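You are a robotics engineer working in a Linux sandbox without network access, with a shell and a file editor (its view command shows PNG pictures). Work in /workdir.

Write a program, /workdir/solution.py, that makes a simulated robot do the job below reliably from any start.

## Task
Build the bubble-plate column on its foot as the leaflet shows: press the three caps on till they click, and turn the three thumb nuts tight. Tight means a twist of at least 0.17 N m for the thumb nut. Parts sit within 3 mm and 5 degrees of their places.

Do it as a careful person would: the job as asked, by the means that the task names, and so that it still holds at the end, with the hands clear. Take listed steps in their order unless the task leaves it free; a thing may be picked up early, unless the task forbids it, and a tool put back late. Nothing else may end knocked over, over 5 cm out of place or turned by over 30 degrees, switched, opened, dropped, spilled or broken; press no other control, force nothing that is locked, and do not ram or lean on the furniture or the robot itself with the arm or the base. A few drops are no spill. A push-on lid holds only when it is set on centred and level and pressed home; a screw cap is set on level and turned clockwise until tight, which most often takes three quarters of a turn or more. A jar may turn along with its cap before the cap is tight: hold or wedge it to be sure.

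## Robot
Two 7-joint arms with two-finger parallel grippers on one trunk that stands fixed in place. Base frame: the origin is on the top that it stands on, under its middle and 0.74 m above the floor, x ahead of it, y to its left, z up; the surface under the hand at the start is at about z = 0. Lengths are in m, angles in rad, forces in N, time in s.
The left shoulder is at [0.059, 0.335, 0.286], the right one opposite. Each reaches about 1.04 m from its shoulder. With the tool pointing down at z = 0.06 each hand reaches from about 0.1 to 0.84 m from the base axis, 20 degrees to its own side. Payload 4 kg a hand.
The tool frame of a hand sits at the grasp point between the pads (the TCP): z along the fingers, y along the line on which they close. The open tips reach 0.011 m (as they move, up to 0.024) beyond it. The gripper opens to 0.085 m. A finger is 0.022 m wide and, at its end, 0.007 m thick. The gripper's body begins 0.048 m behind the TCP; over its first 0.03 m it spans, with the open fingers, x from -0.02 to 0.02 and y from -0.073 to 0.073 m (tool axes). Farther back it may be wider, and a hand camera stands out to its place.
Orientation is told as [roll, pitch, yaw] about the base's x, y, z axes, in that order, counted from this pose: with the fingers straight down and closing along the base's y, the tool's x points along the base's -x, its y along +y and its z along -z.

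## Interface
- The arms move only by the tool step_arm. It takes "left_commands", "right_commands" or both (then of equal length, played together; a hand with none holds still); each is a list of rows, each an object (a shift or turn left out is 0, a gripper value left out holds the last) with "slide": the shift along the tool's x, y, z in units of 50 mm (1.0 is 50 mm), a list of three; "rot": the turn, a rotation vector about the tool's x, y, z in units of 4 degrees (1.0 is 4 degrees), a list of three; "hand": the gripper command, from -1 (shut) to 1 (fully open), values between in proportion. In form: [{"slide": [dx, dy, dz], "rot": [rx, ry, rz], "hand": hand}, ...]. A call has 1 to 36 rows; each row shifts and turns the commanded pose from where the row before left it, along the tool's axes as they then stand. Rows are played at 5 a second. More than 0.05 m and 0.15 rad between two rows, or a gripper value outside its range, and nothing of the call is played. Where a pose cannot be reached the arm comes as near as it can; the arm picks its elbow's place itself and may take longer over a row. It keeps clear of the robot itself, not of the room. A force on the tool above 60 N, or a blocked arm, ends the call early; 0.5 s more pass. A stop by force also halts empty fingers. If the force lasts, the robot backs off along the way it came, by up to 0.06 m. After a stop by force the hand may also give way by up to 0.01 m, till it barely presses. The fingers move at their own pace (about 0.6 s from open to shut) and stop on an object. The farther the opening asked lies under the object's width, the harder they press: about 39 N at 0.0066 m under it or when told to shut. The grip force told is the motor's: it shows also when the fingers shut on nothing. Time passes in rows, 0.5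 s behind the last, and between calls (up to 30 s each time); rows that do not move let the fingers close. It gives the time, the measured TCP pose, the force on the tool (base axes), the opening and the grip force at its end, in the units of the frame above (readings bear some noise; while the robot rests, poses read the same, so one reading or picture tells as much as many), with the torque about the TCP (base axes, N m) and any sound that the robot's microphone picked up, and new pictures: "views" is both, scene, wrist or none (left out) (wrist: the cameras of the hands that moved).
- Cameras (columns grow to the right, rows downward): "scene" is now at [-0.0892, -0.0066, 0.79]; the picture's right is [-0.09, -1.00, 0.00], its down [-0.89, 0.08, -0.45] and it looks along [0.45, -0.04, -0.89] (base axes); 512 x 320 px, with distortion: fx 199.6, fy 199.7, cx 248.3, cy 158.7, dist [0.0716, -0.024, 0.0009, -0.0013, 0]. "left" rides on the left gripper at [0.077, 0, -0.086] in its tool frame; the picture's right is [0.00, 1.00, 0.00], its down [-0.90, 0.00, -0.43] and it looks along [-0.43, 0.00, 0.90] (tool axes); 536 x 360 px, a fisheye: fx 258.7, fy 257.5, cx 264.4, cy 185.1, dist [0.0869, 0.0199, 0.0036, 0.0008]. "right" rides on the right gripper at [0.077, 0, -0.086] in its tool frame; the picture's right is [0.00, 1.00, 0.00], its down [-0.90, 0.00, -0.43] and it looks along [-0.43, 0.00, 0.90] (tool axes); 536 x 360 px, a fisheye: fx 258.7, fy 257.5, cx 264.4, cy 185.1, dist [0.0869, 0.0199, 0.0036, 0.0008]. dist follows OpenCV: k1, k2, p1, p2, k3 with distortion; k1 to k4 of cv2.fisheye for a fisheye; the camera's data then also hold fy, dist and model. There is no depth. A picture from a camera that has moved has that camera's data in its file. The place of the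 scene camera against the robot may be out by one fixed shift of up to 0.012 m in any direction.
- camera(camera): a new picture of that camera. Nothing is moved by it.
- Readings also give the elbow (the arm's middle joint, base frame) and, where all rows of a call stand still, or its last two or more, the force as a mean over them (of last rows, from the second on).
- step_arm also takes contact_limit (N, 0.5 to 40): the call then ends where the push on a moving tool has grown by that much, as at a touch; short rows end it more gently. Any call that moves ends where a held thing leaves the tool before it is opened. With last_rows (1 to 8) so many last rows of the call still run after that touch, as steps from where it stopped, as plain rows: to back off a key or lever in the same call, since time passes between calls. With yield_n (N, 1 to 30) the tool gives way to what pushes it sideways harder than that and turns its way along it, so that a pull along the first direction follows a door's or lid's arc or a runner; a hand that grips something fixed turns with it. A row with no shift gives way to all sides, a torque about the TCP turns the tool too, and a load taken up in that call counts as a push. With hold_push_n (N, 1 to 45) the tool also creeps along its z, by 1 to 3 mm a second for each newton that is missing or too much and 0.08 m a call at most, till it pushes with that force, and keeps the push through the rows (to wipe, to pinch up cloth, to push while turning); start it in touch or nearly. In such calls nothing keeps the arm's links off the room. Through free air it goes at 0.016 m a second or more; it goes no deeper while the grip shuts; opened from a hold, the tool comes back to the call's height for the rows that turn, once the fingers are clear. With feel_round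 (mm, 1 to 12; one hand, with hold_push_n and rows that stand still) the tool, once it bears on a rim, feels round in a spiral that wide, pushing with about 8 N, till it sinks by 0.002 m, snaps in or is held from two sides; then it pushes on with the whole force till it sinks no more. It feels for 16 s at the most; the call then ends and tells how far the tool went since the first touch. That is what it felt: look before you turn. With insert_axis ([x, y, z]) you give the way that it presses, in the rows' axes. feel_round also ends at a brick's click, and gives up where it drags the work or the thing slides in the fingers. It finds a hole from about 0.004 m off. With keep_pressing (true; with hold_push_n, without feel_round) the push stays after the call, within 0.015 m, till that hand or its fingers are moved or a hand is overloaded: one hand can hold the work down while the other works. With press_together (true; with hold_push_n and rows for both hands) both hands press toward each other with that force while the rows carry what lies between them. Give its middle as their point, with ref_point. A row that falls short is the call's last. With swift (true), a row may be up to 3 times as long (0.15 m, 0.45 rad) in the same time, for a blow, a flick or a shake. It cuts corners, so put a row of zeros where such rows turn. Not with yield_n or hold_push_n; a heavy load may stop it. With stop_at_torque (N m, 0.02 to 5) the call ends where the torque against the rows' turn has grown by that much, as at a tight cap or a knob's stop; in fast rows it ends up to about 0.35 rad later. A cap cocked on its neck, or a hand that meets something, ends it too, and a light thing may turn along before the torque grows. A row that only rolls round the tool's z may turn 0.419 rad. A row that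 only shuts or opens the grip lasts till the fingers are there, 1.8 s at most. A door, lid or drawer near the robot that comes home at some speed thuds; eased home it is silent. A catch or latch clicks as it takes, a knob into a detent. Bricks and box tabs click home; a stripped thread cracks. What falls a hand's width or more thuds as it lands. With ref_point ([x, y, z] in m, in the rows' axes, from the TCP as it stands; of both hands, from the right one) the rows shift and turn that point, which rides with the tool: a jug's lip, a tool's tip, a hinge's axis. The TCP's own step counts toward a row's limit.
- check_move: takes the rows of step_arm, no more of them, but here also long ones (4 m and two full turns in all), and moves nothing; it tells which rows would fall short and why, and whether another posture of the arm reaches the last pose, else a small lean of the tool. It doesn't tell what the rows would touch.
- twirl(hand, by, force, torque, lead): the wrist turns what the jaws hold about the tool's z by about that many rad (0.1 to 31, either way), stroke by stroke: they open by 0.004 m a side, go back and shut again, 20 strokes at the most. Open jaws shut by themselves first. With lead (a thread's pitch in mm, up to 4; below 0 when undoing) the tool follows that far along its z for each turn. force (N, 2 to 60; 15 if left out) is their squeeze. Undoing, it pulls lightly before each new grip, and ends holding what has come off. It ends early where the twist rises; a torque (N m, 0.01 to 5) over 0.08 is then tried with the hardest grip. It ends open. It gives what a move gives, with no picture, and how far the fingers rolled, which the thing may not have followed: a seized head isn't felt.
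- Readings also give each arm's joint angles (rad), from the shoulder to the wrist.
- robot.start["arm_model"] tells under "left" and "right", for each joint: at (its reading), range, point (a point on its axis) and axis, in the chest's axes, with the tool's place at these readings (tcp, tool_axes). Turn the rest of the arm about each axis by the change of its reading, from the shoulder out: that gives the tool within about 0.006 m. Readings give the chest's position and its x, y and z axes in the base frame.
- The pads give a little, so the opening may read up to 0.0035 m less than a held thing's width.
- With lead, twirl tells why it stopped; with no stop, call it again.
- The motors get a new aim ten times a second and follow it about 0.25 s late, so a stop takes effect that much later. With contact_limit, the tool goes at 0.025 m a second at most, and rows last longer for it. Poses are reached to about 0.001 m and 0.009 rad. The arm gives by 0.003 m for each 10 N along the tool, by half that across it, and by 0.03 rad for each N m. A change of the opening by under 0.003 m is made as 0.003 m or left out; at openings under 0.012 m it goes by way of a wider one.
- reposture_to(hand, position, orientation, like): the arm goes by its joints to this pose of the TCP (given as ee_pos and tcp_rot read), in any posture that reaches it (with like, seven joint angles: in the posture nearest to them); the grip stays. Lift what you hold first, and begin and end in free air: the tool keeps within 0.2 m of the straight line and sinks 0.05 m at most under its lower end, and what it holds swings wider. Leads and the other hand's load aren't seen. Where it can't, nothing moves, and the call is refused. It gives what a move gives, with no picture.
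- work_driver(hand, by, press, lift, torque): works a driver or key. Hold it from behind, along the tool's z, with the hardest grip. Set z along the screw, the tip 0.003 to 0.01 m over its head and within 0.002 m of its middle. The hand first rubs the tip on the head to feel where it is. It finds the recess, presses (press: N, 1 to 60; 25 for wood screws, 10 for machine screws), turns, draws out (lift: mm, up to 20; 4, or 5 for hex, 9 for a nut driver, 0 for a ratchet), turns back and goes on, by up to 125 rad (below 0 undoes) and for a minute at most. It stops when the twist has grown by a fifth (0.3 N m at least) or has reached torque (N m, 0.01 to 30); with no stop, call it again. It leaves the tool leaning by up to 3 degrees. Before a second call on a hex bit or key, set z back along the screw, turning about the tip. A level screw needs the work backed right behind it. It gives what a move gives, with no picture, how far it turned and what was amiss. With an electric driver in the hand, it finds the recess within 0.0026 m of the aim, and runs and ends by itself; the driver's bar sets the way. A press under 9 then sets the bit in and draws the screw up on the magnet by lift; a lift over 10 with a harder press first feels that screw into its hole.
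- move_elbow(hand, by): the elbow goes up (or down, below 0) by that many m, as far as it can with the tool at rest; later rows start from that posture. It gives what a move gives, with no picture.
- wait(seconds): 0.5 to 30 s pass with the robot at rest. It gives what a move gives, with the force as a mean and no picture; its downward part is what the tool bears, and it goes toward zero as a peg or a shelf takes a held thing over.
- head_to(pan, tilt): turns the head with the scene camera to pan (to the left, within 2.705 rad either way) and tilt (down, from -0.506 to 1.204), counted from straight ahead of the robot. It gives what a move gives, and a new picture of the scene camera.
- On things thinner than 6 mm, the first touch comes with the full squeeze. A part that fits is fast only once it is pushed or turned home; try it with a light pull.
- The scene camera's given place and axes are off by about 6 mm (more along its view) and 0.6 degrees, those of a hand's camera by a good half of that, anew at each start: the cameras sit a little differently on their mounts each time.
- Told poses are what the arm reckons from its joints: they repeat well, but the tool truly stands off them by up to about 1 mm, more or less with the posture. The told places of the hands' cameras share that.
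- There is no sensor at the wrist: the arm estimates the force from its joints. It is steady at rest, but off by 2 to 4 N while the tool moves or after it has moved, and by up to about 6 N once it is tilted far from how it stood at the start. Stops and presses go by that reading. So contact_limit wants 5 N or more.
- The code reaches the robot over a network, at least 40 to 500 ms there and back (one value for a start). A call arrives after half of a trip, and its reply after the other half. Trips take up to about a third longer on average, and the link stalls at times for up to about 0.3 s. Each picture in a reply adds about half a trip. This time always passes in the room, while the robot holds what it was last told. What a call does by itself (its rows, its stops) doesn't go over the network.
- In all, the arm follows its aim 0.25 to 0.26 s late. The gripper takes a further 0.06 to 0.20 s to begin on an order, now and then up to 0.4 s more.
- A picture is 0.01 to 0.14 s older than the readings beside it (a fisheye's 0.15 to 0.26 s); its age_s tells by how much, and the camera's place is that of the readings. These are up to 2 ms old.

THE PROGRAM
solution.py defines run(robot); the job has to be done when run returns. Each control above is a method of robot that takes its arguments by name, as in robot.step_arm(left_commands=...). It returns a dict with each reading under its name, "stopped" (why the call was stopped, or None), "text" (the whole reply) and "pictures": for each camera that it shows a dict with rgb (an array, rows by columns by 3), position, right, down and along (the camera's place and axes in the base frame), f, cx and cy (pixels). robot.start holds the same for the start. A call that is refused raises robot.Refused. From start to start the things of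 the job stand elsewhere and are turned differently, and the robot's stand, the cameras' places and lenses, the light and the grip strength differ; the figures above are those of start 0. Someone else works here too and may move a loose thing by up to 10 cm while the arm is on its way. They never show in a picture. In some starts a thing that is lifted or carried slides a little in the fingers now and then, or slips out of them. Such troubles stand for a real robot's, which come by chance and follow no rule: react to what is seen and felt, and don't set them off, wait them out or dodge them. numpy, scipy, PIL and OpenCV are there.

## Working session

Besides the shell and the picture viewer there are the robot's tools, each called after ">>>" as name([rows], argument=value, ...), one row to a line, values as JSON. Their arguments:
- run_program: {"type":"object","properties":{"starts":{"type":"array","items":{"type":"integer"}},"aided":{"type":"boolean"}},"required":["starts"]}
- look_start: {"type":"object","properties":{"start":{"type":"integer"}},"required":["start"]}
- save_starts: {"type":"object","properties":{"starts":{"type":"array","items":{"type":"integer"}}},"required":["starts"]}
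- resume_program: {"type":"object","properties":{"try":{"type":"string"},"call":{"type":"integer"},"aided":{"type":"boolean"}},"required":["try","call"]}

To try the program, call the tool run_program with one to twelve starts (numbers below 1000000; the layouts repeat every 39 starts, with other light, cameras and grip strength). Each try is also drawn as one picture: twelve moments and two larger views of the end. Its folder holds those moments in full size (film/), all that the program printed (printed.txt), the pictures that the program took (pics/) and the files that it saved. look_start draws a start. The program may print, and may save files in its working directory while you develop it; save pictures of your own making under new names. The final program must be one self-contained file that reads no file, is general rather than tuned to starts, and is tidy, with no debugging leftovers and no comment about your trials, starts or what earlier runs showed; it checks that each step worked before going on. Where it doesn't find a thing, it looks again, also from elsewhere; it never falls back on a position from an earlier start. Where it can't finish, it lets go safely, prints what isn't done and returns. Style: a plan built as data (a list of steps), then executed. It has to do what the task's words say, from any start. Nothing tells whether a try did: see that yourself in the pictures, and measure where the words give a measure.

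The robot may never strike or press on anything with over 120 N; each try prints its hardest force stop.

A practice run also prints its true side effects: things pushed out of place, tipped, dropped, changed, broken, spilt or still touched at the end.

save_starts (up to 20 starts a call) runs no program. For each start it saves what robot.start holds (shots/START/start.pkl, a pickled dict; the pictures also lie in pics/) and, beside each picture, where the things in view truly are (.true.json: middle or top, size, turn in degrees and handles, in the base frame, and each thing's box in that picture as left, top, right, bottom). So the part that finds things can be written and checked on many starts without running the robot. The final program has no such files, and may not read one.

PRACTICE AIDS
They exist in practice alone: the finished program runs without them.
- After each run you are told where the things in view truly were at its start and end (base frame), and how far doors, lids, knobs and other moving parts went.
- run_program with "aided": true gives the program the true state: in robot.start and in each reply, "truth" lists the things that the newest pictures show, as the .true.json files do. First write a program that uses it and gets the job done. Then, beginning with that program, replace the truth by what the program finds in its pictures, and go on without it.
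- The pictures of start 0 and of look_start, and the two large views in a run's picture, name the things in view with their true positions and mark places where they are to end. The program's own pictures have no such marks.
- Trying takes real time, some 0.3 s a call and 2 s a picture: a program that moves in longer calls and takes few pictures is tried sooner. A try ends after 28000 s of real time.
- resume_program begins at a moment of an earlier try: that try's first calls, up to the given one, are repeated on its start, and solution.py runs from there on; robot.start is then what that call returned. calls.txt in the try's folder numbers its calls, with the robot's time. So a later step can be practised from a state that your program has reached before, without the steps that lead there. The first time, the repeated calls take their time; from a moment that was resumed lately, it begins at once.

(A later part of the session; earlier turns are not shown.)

>>> run_program(starts=[1136,1117,1118,1119,1121,1122,1125,1126,1129,1130])

```text
start 1136: the program ran to its end; ended at 3662 s after 1929 calls; force stops 0; side effects: none; picture: runs/056_start1136/film.png
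truly, at the start (base frame, m): bubble plate middle [0.372, 0.246, 0.023], turned -170.0 degrees; overflow pipe middle [0.298, 0.085, 0.032], turned 9.0 degrees; sight glass middle [0.484, -0.181, 0.035], turned 147.0 degrees; red gasket middle [0.125, -0.162, 0.005], turned 112.0 degrees; brass flange middle [0.409, -0.024, 0.018], turned 171.0 degrees; bubble cap middle [0.41, 0.098, 0.011], turned 20.0 degrees; bubble cap middle [0.153, 0.36, 0.011], turned -172.0 degrees; bubble cap middle [0.428, 0.402, 0.011], turned 9.0 degrees; thumb nut middle [0.228, -0.018, 0.008], turned -162.0 degrees; thumb nut middle [0.16, -0.051, 0.008], turned -164.0 degrees; thumb nut middle [0.337, -0.214, 0.008], turned 73.0 degrees; leaflet middle [0.595, 0.12, 0.133], turned -89.0 degrees; plate rest middle [0.314, 0.246, 0.009], turned -101.0 degrees; peg block middle [0.33, 0.42, 0.015], turned -90.0 degrees
truly, at the end (base frame, m): bubble plate middle [0.29, 0.1, 0.057], turned -90.0 degrees; overflow pipe middle [0.29, 0.099, 0.057], turned 125.0 degrees; sight glass middle [0.291, 0.1, 0.085], turned -168.0 degrees; brass flange middle [0.29, 0.1, 0.141], turned 150.0 degrees; bubble cap middle [0.301, 0.117, 0.062], turned 128.0 degrees; bubble cap middle [0.3, 0.082, 0.062], turned -1.0 degrees; bubble cap middle [0.27, 0.1, 0.062], turned -146.0 degrees; thumb nut middle [0.344, 0.1, 0.135], turned 146.0 degrees; thumb nut middle [0.263, 0.147, 0.135], turned -13.0 degrees; thumb nut middle [0.263, 0.053, 0.135], turned 86.0 degrees; label feeder middle [0.346, -0.915, 0.038], turned -90.0 degrees; yellow box middle [0.195, -0.945, 0.012], turned -85.0 degrees; copper cup middle [0.115, -0.945, 0.021], turned -90.0 degrees
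set cap 2 on its riser: there is no clear way for the right arm
getting clear: there is no clear way for the right arm
getting clear: there is no clear way for the right arm
set cap 2 on its riser: the left arm was stopped in row 12 (left hand): the held thing left the tool; the commanded pose is now the measured one
lay the gasket on the glass: the left arm was stopped in row 5 (left hand): the held thing left the tool; the commanded pose is now the measured one
The column is built: all three caps clicked and all three nuts are tight.

start 1117: the program ran to its end; ended at 3214 s after 1599 calls; force stops 0; side effects: none; picture: runs/056_start1117/film.png
truly, at the start (base frame, m): bubble plate middle [0.359, 0.15, 0.027], turned -73.0 degrees; overflow pipe middle [0.244, 0.279, 0.024], turned 130.0 degrees; sight glass middle [0.169, -0.031, 0.035], turned -169.0 degrees; red gasket middle [0.226, -0.218, 0.005], turned -104.0 degrees; brass flange middle [0.384, -0.187, 0.018], turned 74.0 degrees; bubble cap middle [0.27, 0.334, 0.011], turned -28.0 degrees; bubble cap middle [0.175, 0.098, 0.011], turned -64.0 degrees; bubble cap middle [0.49, 0.0, 0.011], turned -110.0 degrees; thumb nut middle [0.241, -0.428, 0.008], turned -14.0 degrees; thumb nut middle [0.372, -0.3, 0.008], turned -169.0 degrees; thumb nut middle [0.401, -0.402, 0.008], turned -123.0 degrees; leaflet middle [0.663, 0.0, 0.133], turned -90.0 degrees; plate rest middle [0.359, 0.15, 0.009], turned -88.0 degrees
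truly, at the end (base frame, m): bubble plate middle [0.34, 0.0, 0.057], turned -90.0 degrees; overflow pipe middle [0.34, 0.0, 0.057], turned -153.0 degrees; sight glass middle [0.34, 0.0, 0.085], turned 168.0 degrees; brass flange middle [0.34, 0.0, 0.141], turned 30.0 degrees; bubble cap middle [0.35, -0.017, 0.062], turned 76.0 degrees; bubble cap middle [0.319, 0.0, 0.062], turned 172.0 degrees; bubble cap middle [0.35, 0.018, 0.062], turned 6.0 degrees; thumb nut middle [0.313, -0.047, 0.135], turned 132.0 degrees; thumb nut middle [0.394, 0.0, 0.135], turned 163.0 degrees; thumb nut middle [0.313, 0.047, 0.135], turned -99.0 degrees
set nut 3 on its rod: the left arm does not get to its aim
getting clear: the nut has left the fingers
getting clear: the nut has slid off its place
getting clear: the nut has slid off its place
The column is built: all three caps clicked and all three nuts are tight.

start 1118: the program ran to its end; ended at 3499 s after 1998 calls; force stops 0; side effects: none; picture: runs/056_start1118/film.png
truly, at the start (base frame, m): bubble plate middle [0.38, 0.185, 0.023], turned 89.0 degrees; overflow pipe middle [0.341, 0.334, 0.024], turned 20.0 degrees; sight glass middle [0.259, -0.121, 0.035], turned -125.0 degrees; red gasket middle [0.318, -0.307, 0.005], turned 115.0 degrees; brass flange middle [0.46, -0.164, 0.018], turned -5.0 degrees; bubble cap middle [0.266, -0.204, 0.011], turned -144.0 degrees; bubble cap middle [0.231, 0.108, 0.011], turned 75.0 degrees; bubble cap middle [0.155, 0.213, 0.011], turned 56.0 degrees; thumb nut middle [0.414, -0.404, 0.008], turned -161.0 degrees; thumb nut middle [0.097, -0.028, 0.008], turned 69.0 degrees; thumb nut middle [0.436, -0.33, 0.008], turned 41.0 degrees;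 plate rest middle [0.324, 0.204, 0.009], turned -87.0 degrees; leaflet middle [0.648, -0.007, 0.133], turned -91.0 degrees
truly, at the end (base frame, m): bubble plate middle [0.34, 0.0, 0.057], turned 30.0 degrees; overflow pipe middle [0.34, -0.001, 0.057], turned -40.0 degrees; sight glass middle [0.34, 0.0, 0.085], turned -90.0 degrees; brass flange middle [0.34, 0.0, 0.141], turned 30.0 degrees; bubble cap middle [0.319, 0.0, 0.062], turned 11.0 degrees; bubble cap middle [0.35, 0.017, 0.062], turned -177.0 degrees; bubble cap middle [0.35, -0.018, 0.062], turned 59.0 degrees; thumb nut middle [0.313, 0.047, 0.135], turned -87.0 degrees; thumb nut middle [0.313, -0.047, 0.135], turned -24.0 degrees; thumb nut middle [0.394, 0.0, 0.135], turned 48.0 degrees
set nut 1 on its rod: the left arm was stopped in row 8 (left hand): the held thing left the tool; the commanded pose is now the measured one
set nut 3 on its rod: the nut is no longer in its place
set nut 3 on its rod: the nut is no longer in its place
set nut 3 on its rod: the left arm was stopped in row 3 (left hand): the held thing left the tool; the commanded pose is now the measured one
The column is built: all three caps clicked and all three nuts are tight.

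start 1119: the program ran to its end; ended at 2796 s after 1394 calls; force stops 0; side effects: none; picture: runs/056_start1119/film.png
truly, at the start (base frame, m): bubble plate middle [0.412, 0.124, 0.023], turned -64.0 degrees; overflow pipe middle [0.44, 0.277, 0.024], turned -124.0 degrees; sight glass middle [0.186, -0.163, 0.035], turned -63.0 degrees; red gasket middle [0.325, -0.418, 0.005], turned -76.0 degrees; brass flange middle [0.366, -0.247, 0.018], turned 19.0 degrees; bubble cap middle [0.266, 0.157, 0.011], turned -122.0 degrees; bubble cap middle [0.395, 0.341, 0.011], turned -173.0 degrees; bubble cap middle [0.205, 0.111, 0.011], turned -38.0 degrees; thumb nut middle [0.21, -0.3, 0.008], turned -104.0 degrees; thumb nut middle [0.178, -0.254, 0.008], turned 81.0 degrees; thumb nut middle [0.501, -0.141, 0.008], turned 111.0 degrees; plate rest middle [0.358, 0.152, 0.009], turned -88.0 degrees; leaflet middle [0.649, -0.072, 0.133], turned -86.0 degrees; peg block middle [0.38, 0.27, 0.015], turned -90.0 degrees
truly, at the end (base frame, m): bubble plate middle [0.34, -0.05, 0.057], turned -90.0 degrees; overflow pipe middle [0.34, -0.05, 0.057], turned 104.0 degrees; sight glass middle [0.34, -0.05, 0.085], turned -136.0 degrees; brass flange middle [0.34, -0.05, 0.141], turned 30.0 degrees; bubble cap middle [0.32, -0.05, 0.062], turned 129.0 degrees; bubble cap middle [0.35, -0.068, 0.062], turned 70.0 degrees; bubble cap middle [0.35, -0.033, 0.062], turned 1.0 degrees; thumb nut middle [0.313, -0.097, 0.135], turned 84.0 degrees; thumb nut middle [0.313, -0.003, 0.135], turned -29.0 degrees; thumb nut middle [0.394, -0.05, 0.135], turned -3.0 degrees
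The column is built: all three caps clicked and all three nuts are tight.

start 1121: the program ran to its end; ended at 4175 s after 2203 calls; force stops 0; side effects: none; picture: runs/056_start1121/film.png
truly, at the start (base frame, m): bubble plate middle [0.382, 0.249, 0.027], turned -130.0 degrees; overflow pipe middle [0.463, 0.415, 0.024], turned 42.0 degrees; sight glass middle [0.224, 0.238, 0.035], turned 85.0 degrees; red gasket middle [0.511, -0.254, 0.005], turned -14.0 degrees; brass flange middle [0.336, -0.094, 0.018], turned -177.0 degrees; bubble cap middle [0.205, 0.409, 0.011], turned 87.0 degrees; bubble cap middle [0.158, 0.319, 0.011], turned -29.0 degrees; bubble cap middle [0.405, 0.426, 0.011], turned -14.0 degrees; thumb nut middle [0.099, -0.092, 0.008], turned -148.0 degrees; thumb nut middle [0.281, -0.203, 0.008], turned -6.0 degrees; thumb nut middle [0.219, -0.229, 0.008], turned -13.0 degrees; leaflet middle [0.622, 0.062, 0.133], turned -101.0 degrees; plate rest middle [0.388, 0.281, 0.009], turned -56.0 degrees; peg block middle [0.49, 0.385, 0.015], turned -73.0 degrees
truly, at the end (base frame, m): bubble plate middle [0.34, 0.1, 0.057], turned -90.0 degrees; sight glass middle [0.341, 0.1, 0.085], turned 120.0 degrees; brass flange middle [0.34, 0.099, 0.141], turned 150.0 degrees; thumb nut middle [0.394, 0.1, 0.135], turned -30.0 degrees; thumb nut middle [0.313, 0.147, 0.135], turned -57.0 degrees; thumb nut middle [0.313, 0.053, 0.135], turned 82.0 degrees; copper cup middle [0.165, -0.945, 0.021], turned -90.0 degrees; yellow box middle [0.245, -0.945, 0.012], turned -85.0 degrees; label feeder middle [0.396, -0.915, 0.038], turned -90.0 degrees
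set cap 1 on its riser: the left arm was stopped in row 4 (left hand): the held thing left the tool; the commanded pose is now the measured one
The column is built: all three caps clicked and all three nuts are tight.

start 1122: the program ran to its end; ended at 1357 s after 678 calls; force stops 0; side effects: none; picture: runs/056_start1122/film.png
truly, at the start (base frame, m): bubble plate middle [0.426, 0.127, 0.009], turned 0.0 degrees; overflow pipe middle [0.163, 0.18, 0.024], turned 24.0 degrees; sight glass middle [0.109, -0.14, 0.035], turned -159.0 degrees; red gasket middle [0.419, -0.035, 0.005], turned -77.0 degrees; brass flange middle [0.333, -0.205, 0.018], turned 41.0 degrees; bubble cap middle [0.159, 0.106, 0.011], turned -139.0 degrees; bubble cap middle [0.1, -0.03, 0.011], turned 93.0 degrees; bubble cap middle [0.251, 0.212, 0.011], turned -83.0 degrees; thumb nut middle [0.212, -0.066, 0.008], turned -105.0 degrees; thumb nut middle [0.182, -0.326, 0.008], turned 75.0 degrees; thumb nut middle [0.143, 0.038, 0.008], turned -37.0 degrees; leaflet middle [0.606, 0.072, 0.133], turned -90.0 degrees; plate rest middle [0.35, 0.23, 0.009], turned -90.0 degrees; peg block middle [0.33, 0.37, 0.015], turned -90.0 degrees
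truly, at the end (base frame, m): bubble plate middle [0.29, 0.05, 0.057], turned 30.0 degrees; overflow pipe middle [0.29, 0.049, 0.057], turned 16.0 degrees; sight glass middle [0.109, -0.14, 0.035], turned -159.0 degrees; red gasket middle [0.419, -0.035, 0.005], turned -77.0 degrees; brass flange middle [0.333, -0.205, 0.018], turned 41.0 degrees; bubble cap middle [0.3, 0.067, 0.062], turned -52.0 degrees; bubble cap middle [0.1, -0.03, 0.011], turned 93.0 degrees; bubble cap middle [0.269, 0.05, 0.062], turned 163.0 degrees; thumb nut middle [0.212, -0.066, 0.008], turned -105.0 degrees; thumb nut middle [0.182, -0.326, 0.008], turned 75.0 degrees; thumb nut middle [0.143, 0.038, 0.008], turned -37.0 degrees; label feeder middle [0.346, -0.965, 0.038], turned -90.0 degrees
set cap 3 on its riser: the cap is no longer in its place
set cap 3 on its riser: the cap is no longer in its place
set cap 3 on its riser: the cap is no longer in its place
set cap 3 on its riser: the cap is no longer in its place
set cap 3 on its riser: the cap is no longer in its place
set cap 3 on its riser: the cap is no longer in its place
set cap 3 on its riser: the cap is no longer in its place
set cap 3 on its riser: the cap is no longer in its place
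Not done: set cap 3 on its riser; press cap 3 till it clicks; stand the glass on the plate; lay the gasket on the glass; slide the flange onto the rods; set nut 1 on its rod; run nut 1 down; set nut 2 on its rod; run nut 2 down; set nut 3 on its rod; run nut 3 down; turn the three nuts tight

start 1125: the program ran to its end; ended at 3069 s after 1717 calls; force stops 0; side effects: none; picture: runs/056_start1125/film.png
truly, at the start (base frame, m): bubble plate middle [0.197, 0.303, 0.009], turned 90.0 degrees; overflow pipe middle [0.429, 0.366, 0.024], turned 130.0 degrees; sight glass middle [0.112, 0.022, 0.035], turned 74.0 degrees; red gasket middle [0.203, -0.379, 0.005], turned 67.0 degrees; brass flange middle [0.368, -0.128, 0.018], turned -168.0 degrees; bubble cap middle [0.37, 0.111, 0.011], turned 140.0 degrees; bubble cap middle [0.347, 0.437, 0.011], turned 8.0 degrees; bubble cap middle [0.198, 0.025, 0.011], turned -25.0 degrees; thumb nut middle [0.448, -0.318, 0.008], turned 176.0 degrees; thumb nut middle [0.394, -0.008, 0.008], turned 157.0 degrees; thumb nut middle [0.163, -0.232, 0.008], turned 130.0 degrees; leaflet middle [0.597, 0.117, 0.133], turned -91.0 degrees; plate rest middle [0.35, 0.23, 0.009], turned -90.0 degrees; peg block middle [0.33, 0.37, 0.015], turned -90.0 degrees
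truly, at the end (base frame, m): bubble plate middle [0.29, 0.049, 0.057], turned 150.0 degrees; overflow pipe middle [0.29, 0.049, 0.057], turned 86.0 degrees; sight glass middle [0.291, 0.05, 0.085], turned -154.0 degrees; brass flange middle [0.29, 0.05, 0.141], turned 150.0 degrees; bubble cap middle [0.269, 0.049, 0.062], turned 4.0 degrees; thumb nut middle [0.263, 0.003, 0.135], turned 90.0 degrees; thumb nut middle [0.344, 0.05, 0.135], turned -159.0 degrees; thumb nut middle [0.263, 0.097, 0.135], turned 91.0 degrees; label feeder middle [0.346, -0.965, 0.038], turned -90.0 degrees
The column is built: all three caps clicked and all three nuts are tight.

start 1126: the program ran to its end; ended at 2636 s after 1382 calls; force stops 0; side effects: none; picture: runs/056_start1126/film.png
truly, at the start (base frame, m): bubble plate middle [0.372, 0.139, 0.027], turned -169.0 degrees; overflow pipe middle [0.179, 0.194, 0.024], turned 116.0 degrees; sight glass middle [0.475, -0.045, 0.035], turned 79.0 degrees; red gasket middle [0.222, -0.231, 0.005], turned -119.0 degrees; brass flange middle [0.445, -0.218, 0.018], turned -101.0 degrees; bubble cap middle [0.467, 0.303, 0.011], turned -33.0 degrees; bubble cap middle [0.186, -0.029, 0.011], turned 18.0 degrees; bubble cap middle [0.093, 0.085, 0.011], turned -173.0 degrees; thumb nut middle [0.411, -0.34, 0.008], turned -80.0 degrees; thumb nut middle [0.472, -0.343, 0.008], turned 152.0 degrees; thumb nut middle [0.562, -0.363, 0.008], turned -121.0 degrees; leaflet middle [0.656, 0.016, 0.133], turned -88.0 degrees; plate rest middle [0.342, 0.149, 0.009], turned -103.0 degrees
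truly, at the end (base frame, m): bubble plate middle [0.34, -0.05, 0.057], turned 150.0 degrees; sight glass middle [0.34, -0.051, 0.086], turned 79.0 degrees; brass flange middle [0.341, -0.05, 0.141], turned 30.0 degrees; thumb nut middle [0.394, -0.05, 0.135], turned 146.0 degrees; thumb nut middle [0.313, -0.003, 0.135], turned -120.0 degrees; thumb nut middle [0.313, -0.097, 0.135], turned -48.0 degrees
The column is built: all three caps clicked and all three nuts are tight.

start 1129: the program ran to its end; ended at 2530 s after 1352 calls; force stops 0; side effects: none; picture: runs/056_start1129/film.png
truly, at the start (base frame, m): bubble plate middle [0.393, 0.257, 0.021], turned -5.0 degrees; overflow pipe middle [0.437, 0.41, 0.024], turned 118.0 degrees; sight glass middle [0.341, -0.026, 0.035], turned 1.0 degrees; red gasket middle [0.208, 0.022, 0.005], turned 57.0 degrees; brass flange middle [0.326, -0.266, 0.018], turned -97.0 degrees; bubble cap middle [0.437, -0.029, 0.011], turned -4.0 degrees; bubble cap middle [0.101, 0.104, 0.011], turned 151.0 degrees; bubble cap middle [0.25, 0.207, 0.011], turned 107.0 degrees; thumb nut middle [0.585, -0.17, 0.008], turned 139.0 degrees; thumb nut middle [0.271, -0.085, 0.008], turned -20.0 degrees; thumb nut middle [0.453, -0.287, 0.008], turned 107.0 degrees; leaflet middle [0.646, 0.096, 0.133], turned -88.0 degrees; plate rest middle [0.424, 0.328, 0.009], turned -88.0 degrees; peg block middle [0.38, 0.42, 0.015], turned -90.0 degrees
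truly, at the end (base frame, m): bubble plate middle [0.34, 0.1, 0.057], turned 30.0 degrees; overflow pipe middle [0.341, 0.1, 0.057], turned 55.0 degrees; sight glass middle [0.34, 0.099, 0.085], turned 78.0 degrees; brass flange middle [0.34, 0.1, 0.141], turned -90.0 degrees; bubble cap middle [0.32, 0.1, 0.062], turned 61.0 degrees; bubble cap middle [0.35, 0.118, 0.062], turned -149.0 degrees; thumb nut middle [0.313, 0.147, 0.135], turned 3.0 degrees; thumb nut middle [0.394, 0.1, 0.135], turned 82.0 degrees; thumb nut middle [0.313, 0.053, 0.135], turned 86.0 degrees; copper cup middle [0.165, -0.945, 0.021], turned -90.0 degrees; yellow box middle [0.245, -0.945, 0.012], turned -85.0 degrees; label feeder middle [0.396, -0.915, 0.038], turned -90.0 degrees
The column is built: all three caps clicked and all three nuts are tight.

start 1130: the program ran to its end; ended at 2671 s after 1263 calls; force stops 0; side effects: none; picture: runs/056_start1130/film.png
truly, at the start (base frame, m): bubble plate middle [0.177, 0.09, 0.014], turned -135.0 degrees; overflow pipe middle [0.403, 0.332, 0.024], turned 29.0 degrees; sight glass middle [0.222, -0.087, 0.035], turned 59.0 degrees; red gasket middle [0.156, -0.221, 0.005], turned -118.0 degrees; brass flange middle [0.409, -0.067, 0.018], turned -98.0 degrees; bubble cap middle [0.333, 0.513, 0.011], turned -25.0 degrees; bubble cap middle [0.161, 0.248, 0.011], turned 155.0 degrees; bubble cap middle [0.412, 0.107, 0.011], turned 84.0 degrees; thumb nut middle [0.414, -0.22, 0.008], turned 60.0 degrees; thumb nut middle [0.325, -0.169, 0.008], turned -113.0 degrees; thumb nut middle [0.342, -0.23, 0.008], turned -18.0 degrees; leaflet middle [0.599, 0.113, 0.133], turned -89.0 degrees; plate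 rest middle [0.35, 0.28, 0.009], turned -90.0 degrees
truly, at the end (base frame, m): bubble plate middle [0.29, 0.1, 0.057], turned -90.0 degrees; overflow pipe middle [0.29, 0.101, 0.057], turned -31.0 degrees; sight glass middle [0.29, 0.1, 0.085], turned 111.0 degrees; brass flange middle [0.29, 0.1, 0.141], turned -90.0 degrees; bubble cap middle [0.301, 0.083, 0.062], turned -85.0 degrees; bubble cap middle [0.27, 0.1, 0.062], turned -25.0 degrees; bubble cap middle [0.301, 0.118, 0.062], turned 124.0 degrees; thumb nut middle [0.263, 0.053, 0.135], turned 13.0 degrees; thumb nut middle [0.344, 0.1, 0.135], turned 27.0 degrees; thumb nut middle [0.263, 0.147, 0.135], turned -94.0 degrees; label feeder middle [0.346, -0.915, 0.038], turned -90.0 degrees; yellow box middle [0.195, -0.945, 0.012], turned -85.0 degrees; copper cup middle [0.115, -0.945, 0.021], turned -90.0 degrees
The column is built: all three caps clicked and all three nuts are tight.
```

```bash
cd /workdir; python3 - <<'E'
import cv2,glob,numpy as np
rs=sorted(glob.glob('runs/056_start*'))
ims=[]
for r in rs:
    fs=sorted(glob.glob(r+'/film/*.png'))
    a=cv2.imread(fs[1]); b=cv2.imread(fs[-1])
    im=np.hstack([a[20:350,90:550],b[20:350,90:550]]); cv2.putText(im,r[-4:],(10,30),0,1,(0,0,255),2)
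    ims.append(im)
cv2.imwrite('v/end0.png',np.vstack([np.hstack(ims[i:i+2]) for i in range(0,10,2)]))
fs=sorted(glob.glob('runs/056_start1122/pics/*_*.png'))[-9:]
print(fs)
ims=[cv2.imread(f) for f in fs]
cv2.imwrite('v/a.png',np.vstack([np.hstack(ims[i:i+3]) for i in (0,3,6)]))
E
tail -42 runs/056_start1122/calls.txt | tr '\n' ';'; ls runs/056_start1122/pics | grep png | tr '\n' ' '
```

```text
['runs/056_start1122/pics/676_left.png', 'runs/056_start1122/pics/680_left.png', 'runs/056_start1122/pics/686_left.png', 'runs/056_start1122/pics/697_right.png', 'runs/056_start1122/pics/708_left.png', 'runs/056_start1122/pics/712_left.png', 'runs/056_start1122/pics/716_left.png', 'runs/056_start1122/pics/721_left.png', 'runs/056_start1122/pics/732_right.png']
637 1257.5 s wait;638 1257.7 s camera;639 1259.0 s wait;640 1260.4 s step_arm;641 1261.3 s step_arm;642 1262.5 s wait;643 1270.1 s step_arm;644 1271.3 s wait;645 1272.9 s step_arm;646 1274.1 s wait;647 1280.8 s step_arm;648 1282.0 s wait;649 1282.1 s camera;650 1288.2 s step_arm;651 1289.3 s wait;652 1289.6 s camera;653 1292.4 s step_arm;654 1293.8 s move_elbow;655 1294.9 s wait;656 1295.0 s camera;657 1303.3 s step_arm;658 1305.9 s step_arm;659 1307.2 s move_elbow;660 1308.3 s wait;661 1308.5 s camera;662 1322.6 s step_arm;663 1329.2 s step_arm;664 1330.6 s move_elbow;665 1331.8 s wait;666 1332.6 s step_arm;667 1333.8 s wait;668 1340.6 s step_arm;669 1341.8 s wait;670 1342.6 s step_arm;671 1343.8 s wait;672 1344.0 s camera;673 1345.3 s wait;674 1346.7 s step_arm;675 1347.6 s step_arm;676 1348.8 s wait;677 1355.6 s step_arm;678 1356.8 s wait;000_left.png 000_right.png 000_scene.png 001_scene.png 013_left.png 016_left.png 020_left.png 023_left.png 027_left.png 031_left.png 034_left.png 038_left.png 042_left.png 048_left.png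 057_right.png 061_right.png 064_right.png 070_right.png 074_right.png 078_right.png 083_right.png 086_right.png 091_right.png 096_right.png 099_right.png 103_right.png 106_right.png 111_right.png 118_left.png 121_left.png 127_left.png 130_left.png 134_left.png 137_left.png 143_left.png 147_left.png 151_left.png 161_right.png 164_right.png 167_right.png 171_right.png 186_right.png 191_right.png 218_right.png 222_right.png 226_right.png 229_right.png 233_right.png 237_right.png 243_right.png 246_right.png 249_right.png 252_right.png 266_right.png 271_right.png 296_right.png 299_right.png 304_right.png 309_right.png 312_right.png 317_right.png 320_right.png 323_right.png 326_right.png 329_right.png 345_right.png 350_right.png 373_right.png 377_right.png 381_right.png 386_right.png 389_right.png 394_right.png 397_right.png 400_right.png 403_right.png 406_right.png 420_right.png 425_right.png 448_right.png 451_right.png 456_right.png 467_left.png 473_left.png 482_right.png 496_left.png 499_left.png 503_left.png 508_left.png 519_right.png 533_left.png 536_left.png 540_left.png 546_left.png 555_right.png 569_left.png 572_left.png 576_left.png 581_left.png 591_right.png 604_left.png 607_left.png 612_left.png 617_left.png 628_right.png 640_left.png 643_left.png 647_left.png 652_left.png 662_right.png 673_left.png 676_left.png 680_left.png 686_left.png 697_right.png 708_left.png 712_left.png 716_left.png 721_left.png 732_right.png 
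```

View /workdir/v/end0.png

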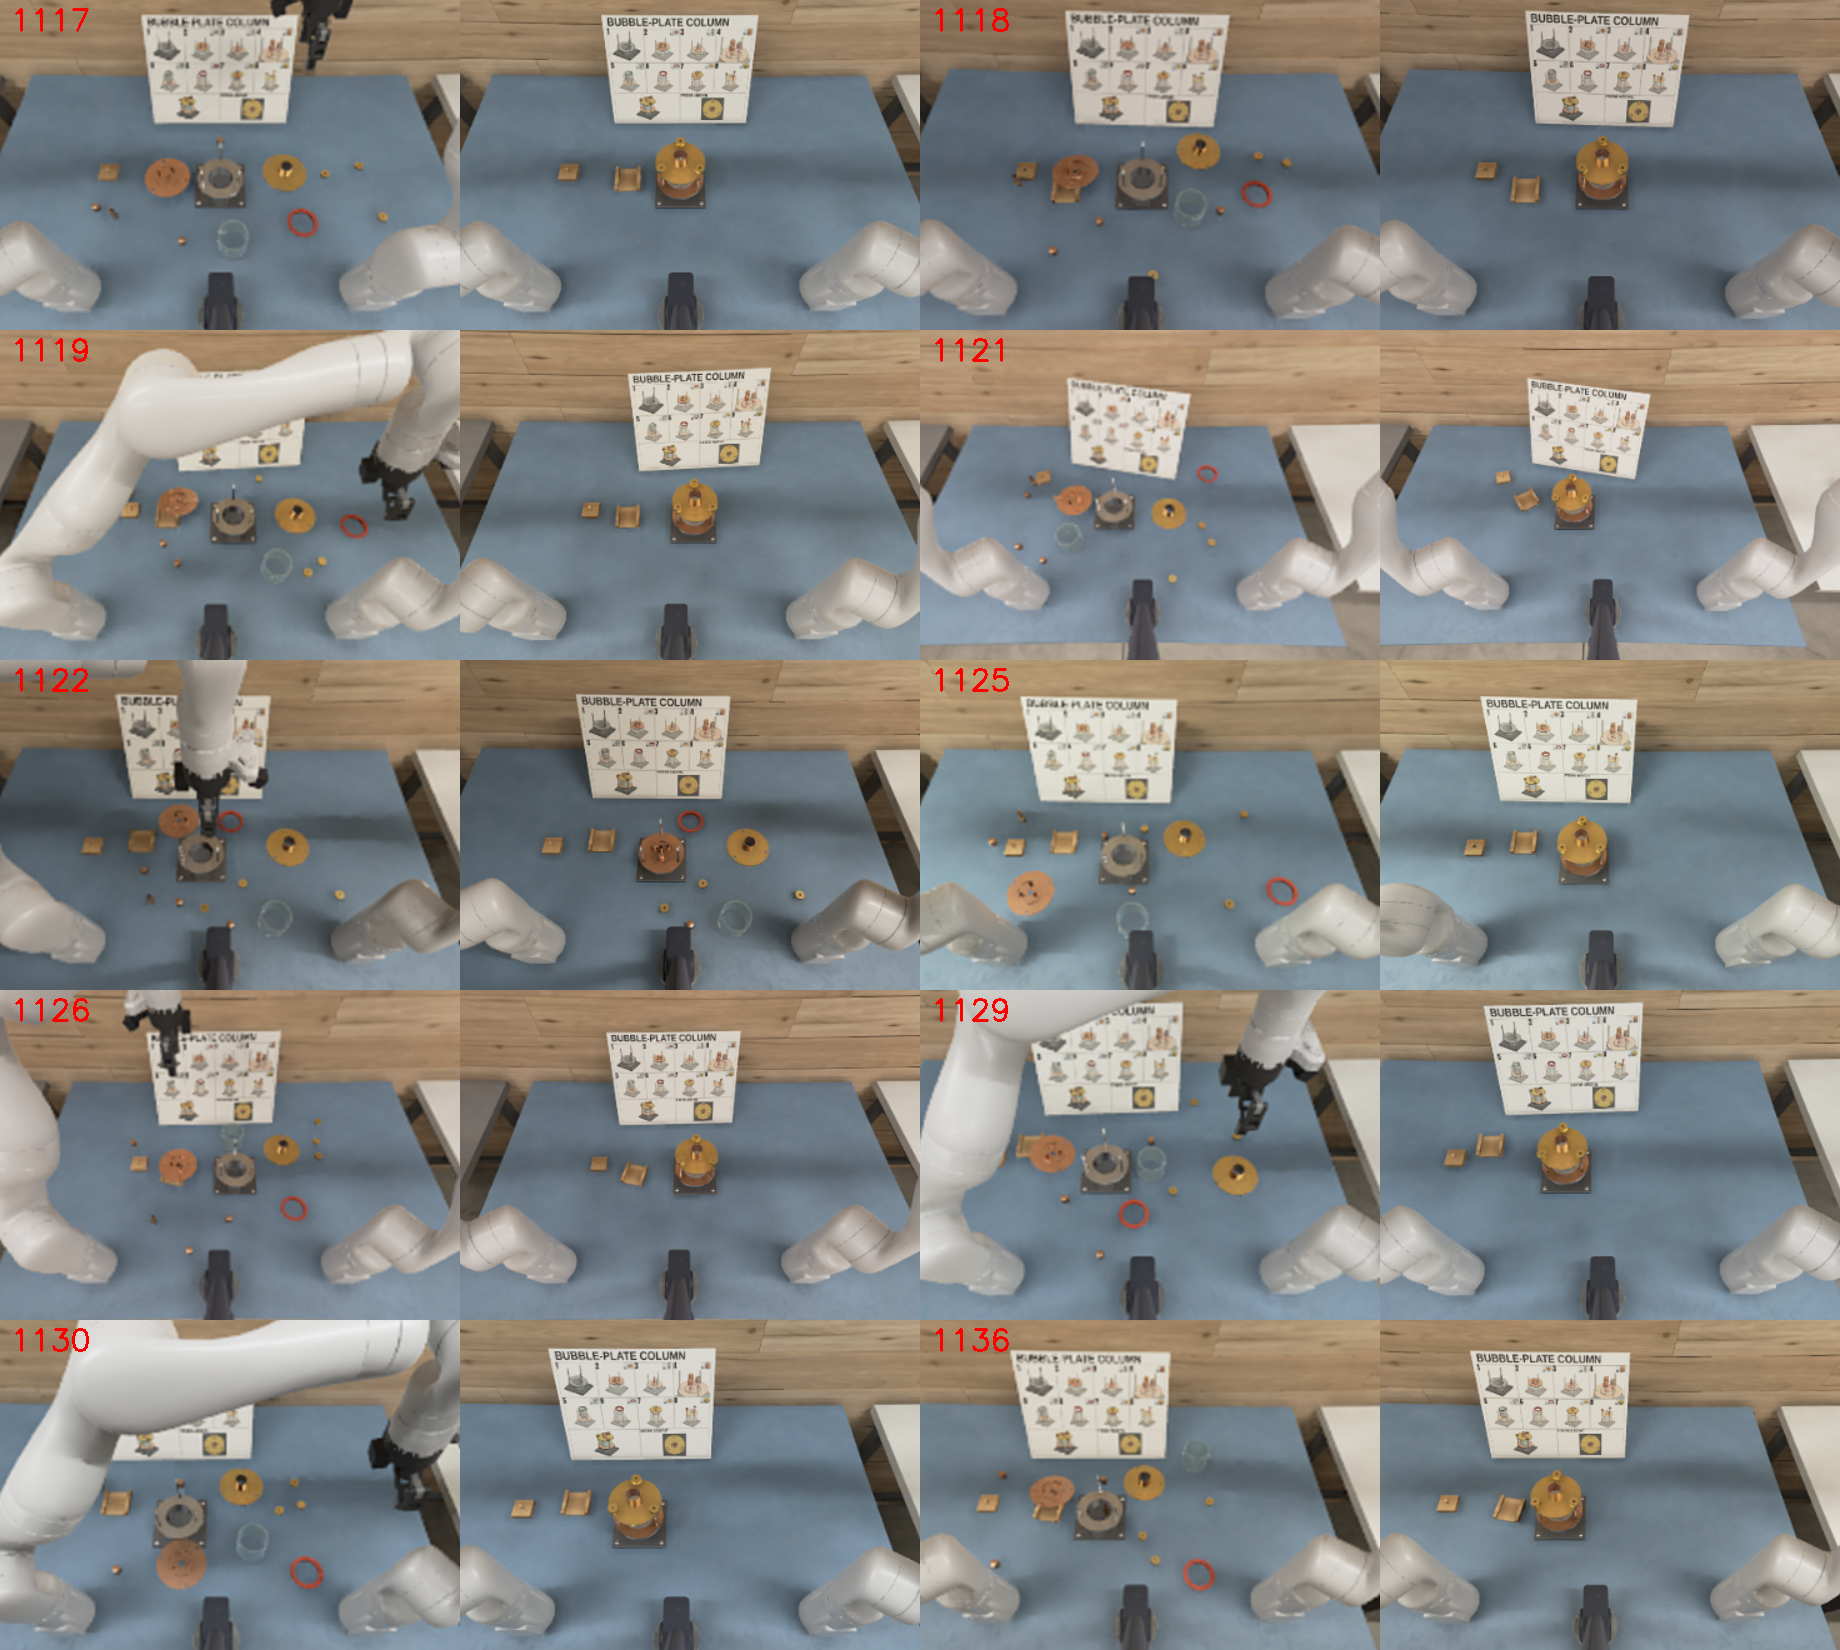

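View /workdir/v/a.png

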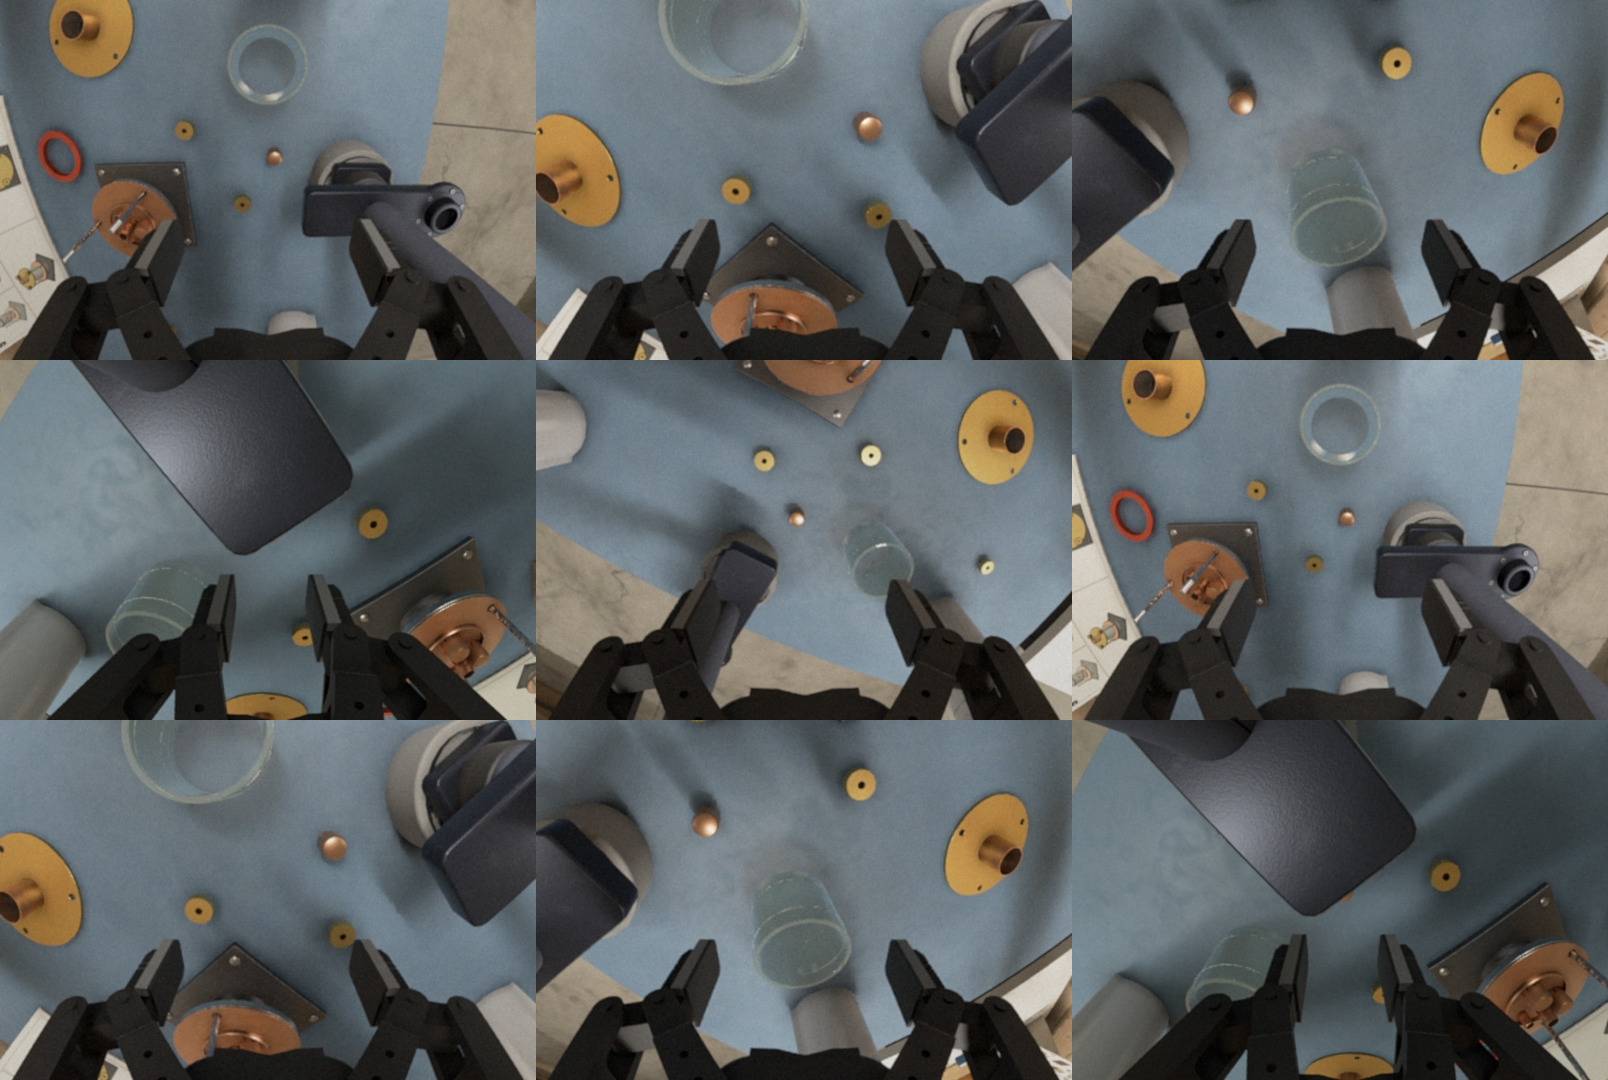

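>>> save_starts(starts=[1122])

```text
shots/1122: start.pkl, pics/000_scene.true.json, pics/000_right.true.json, pics/000_left.true.json
```

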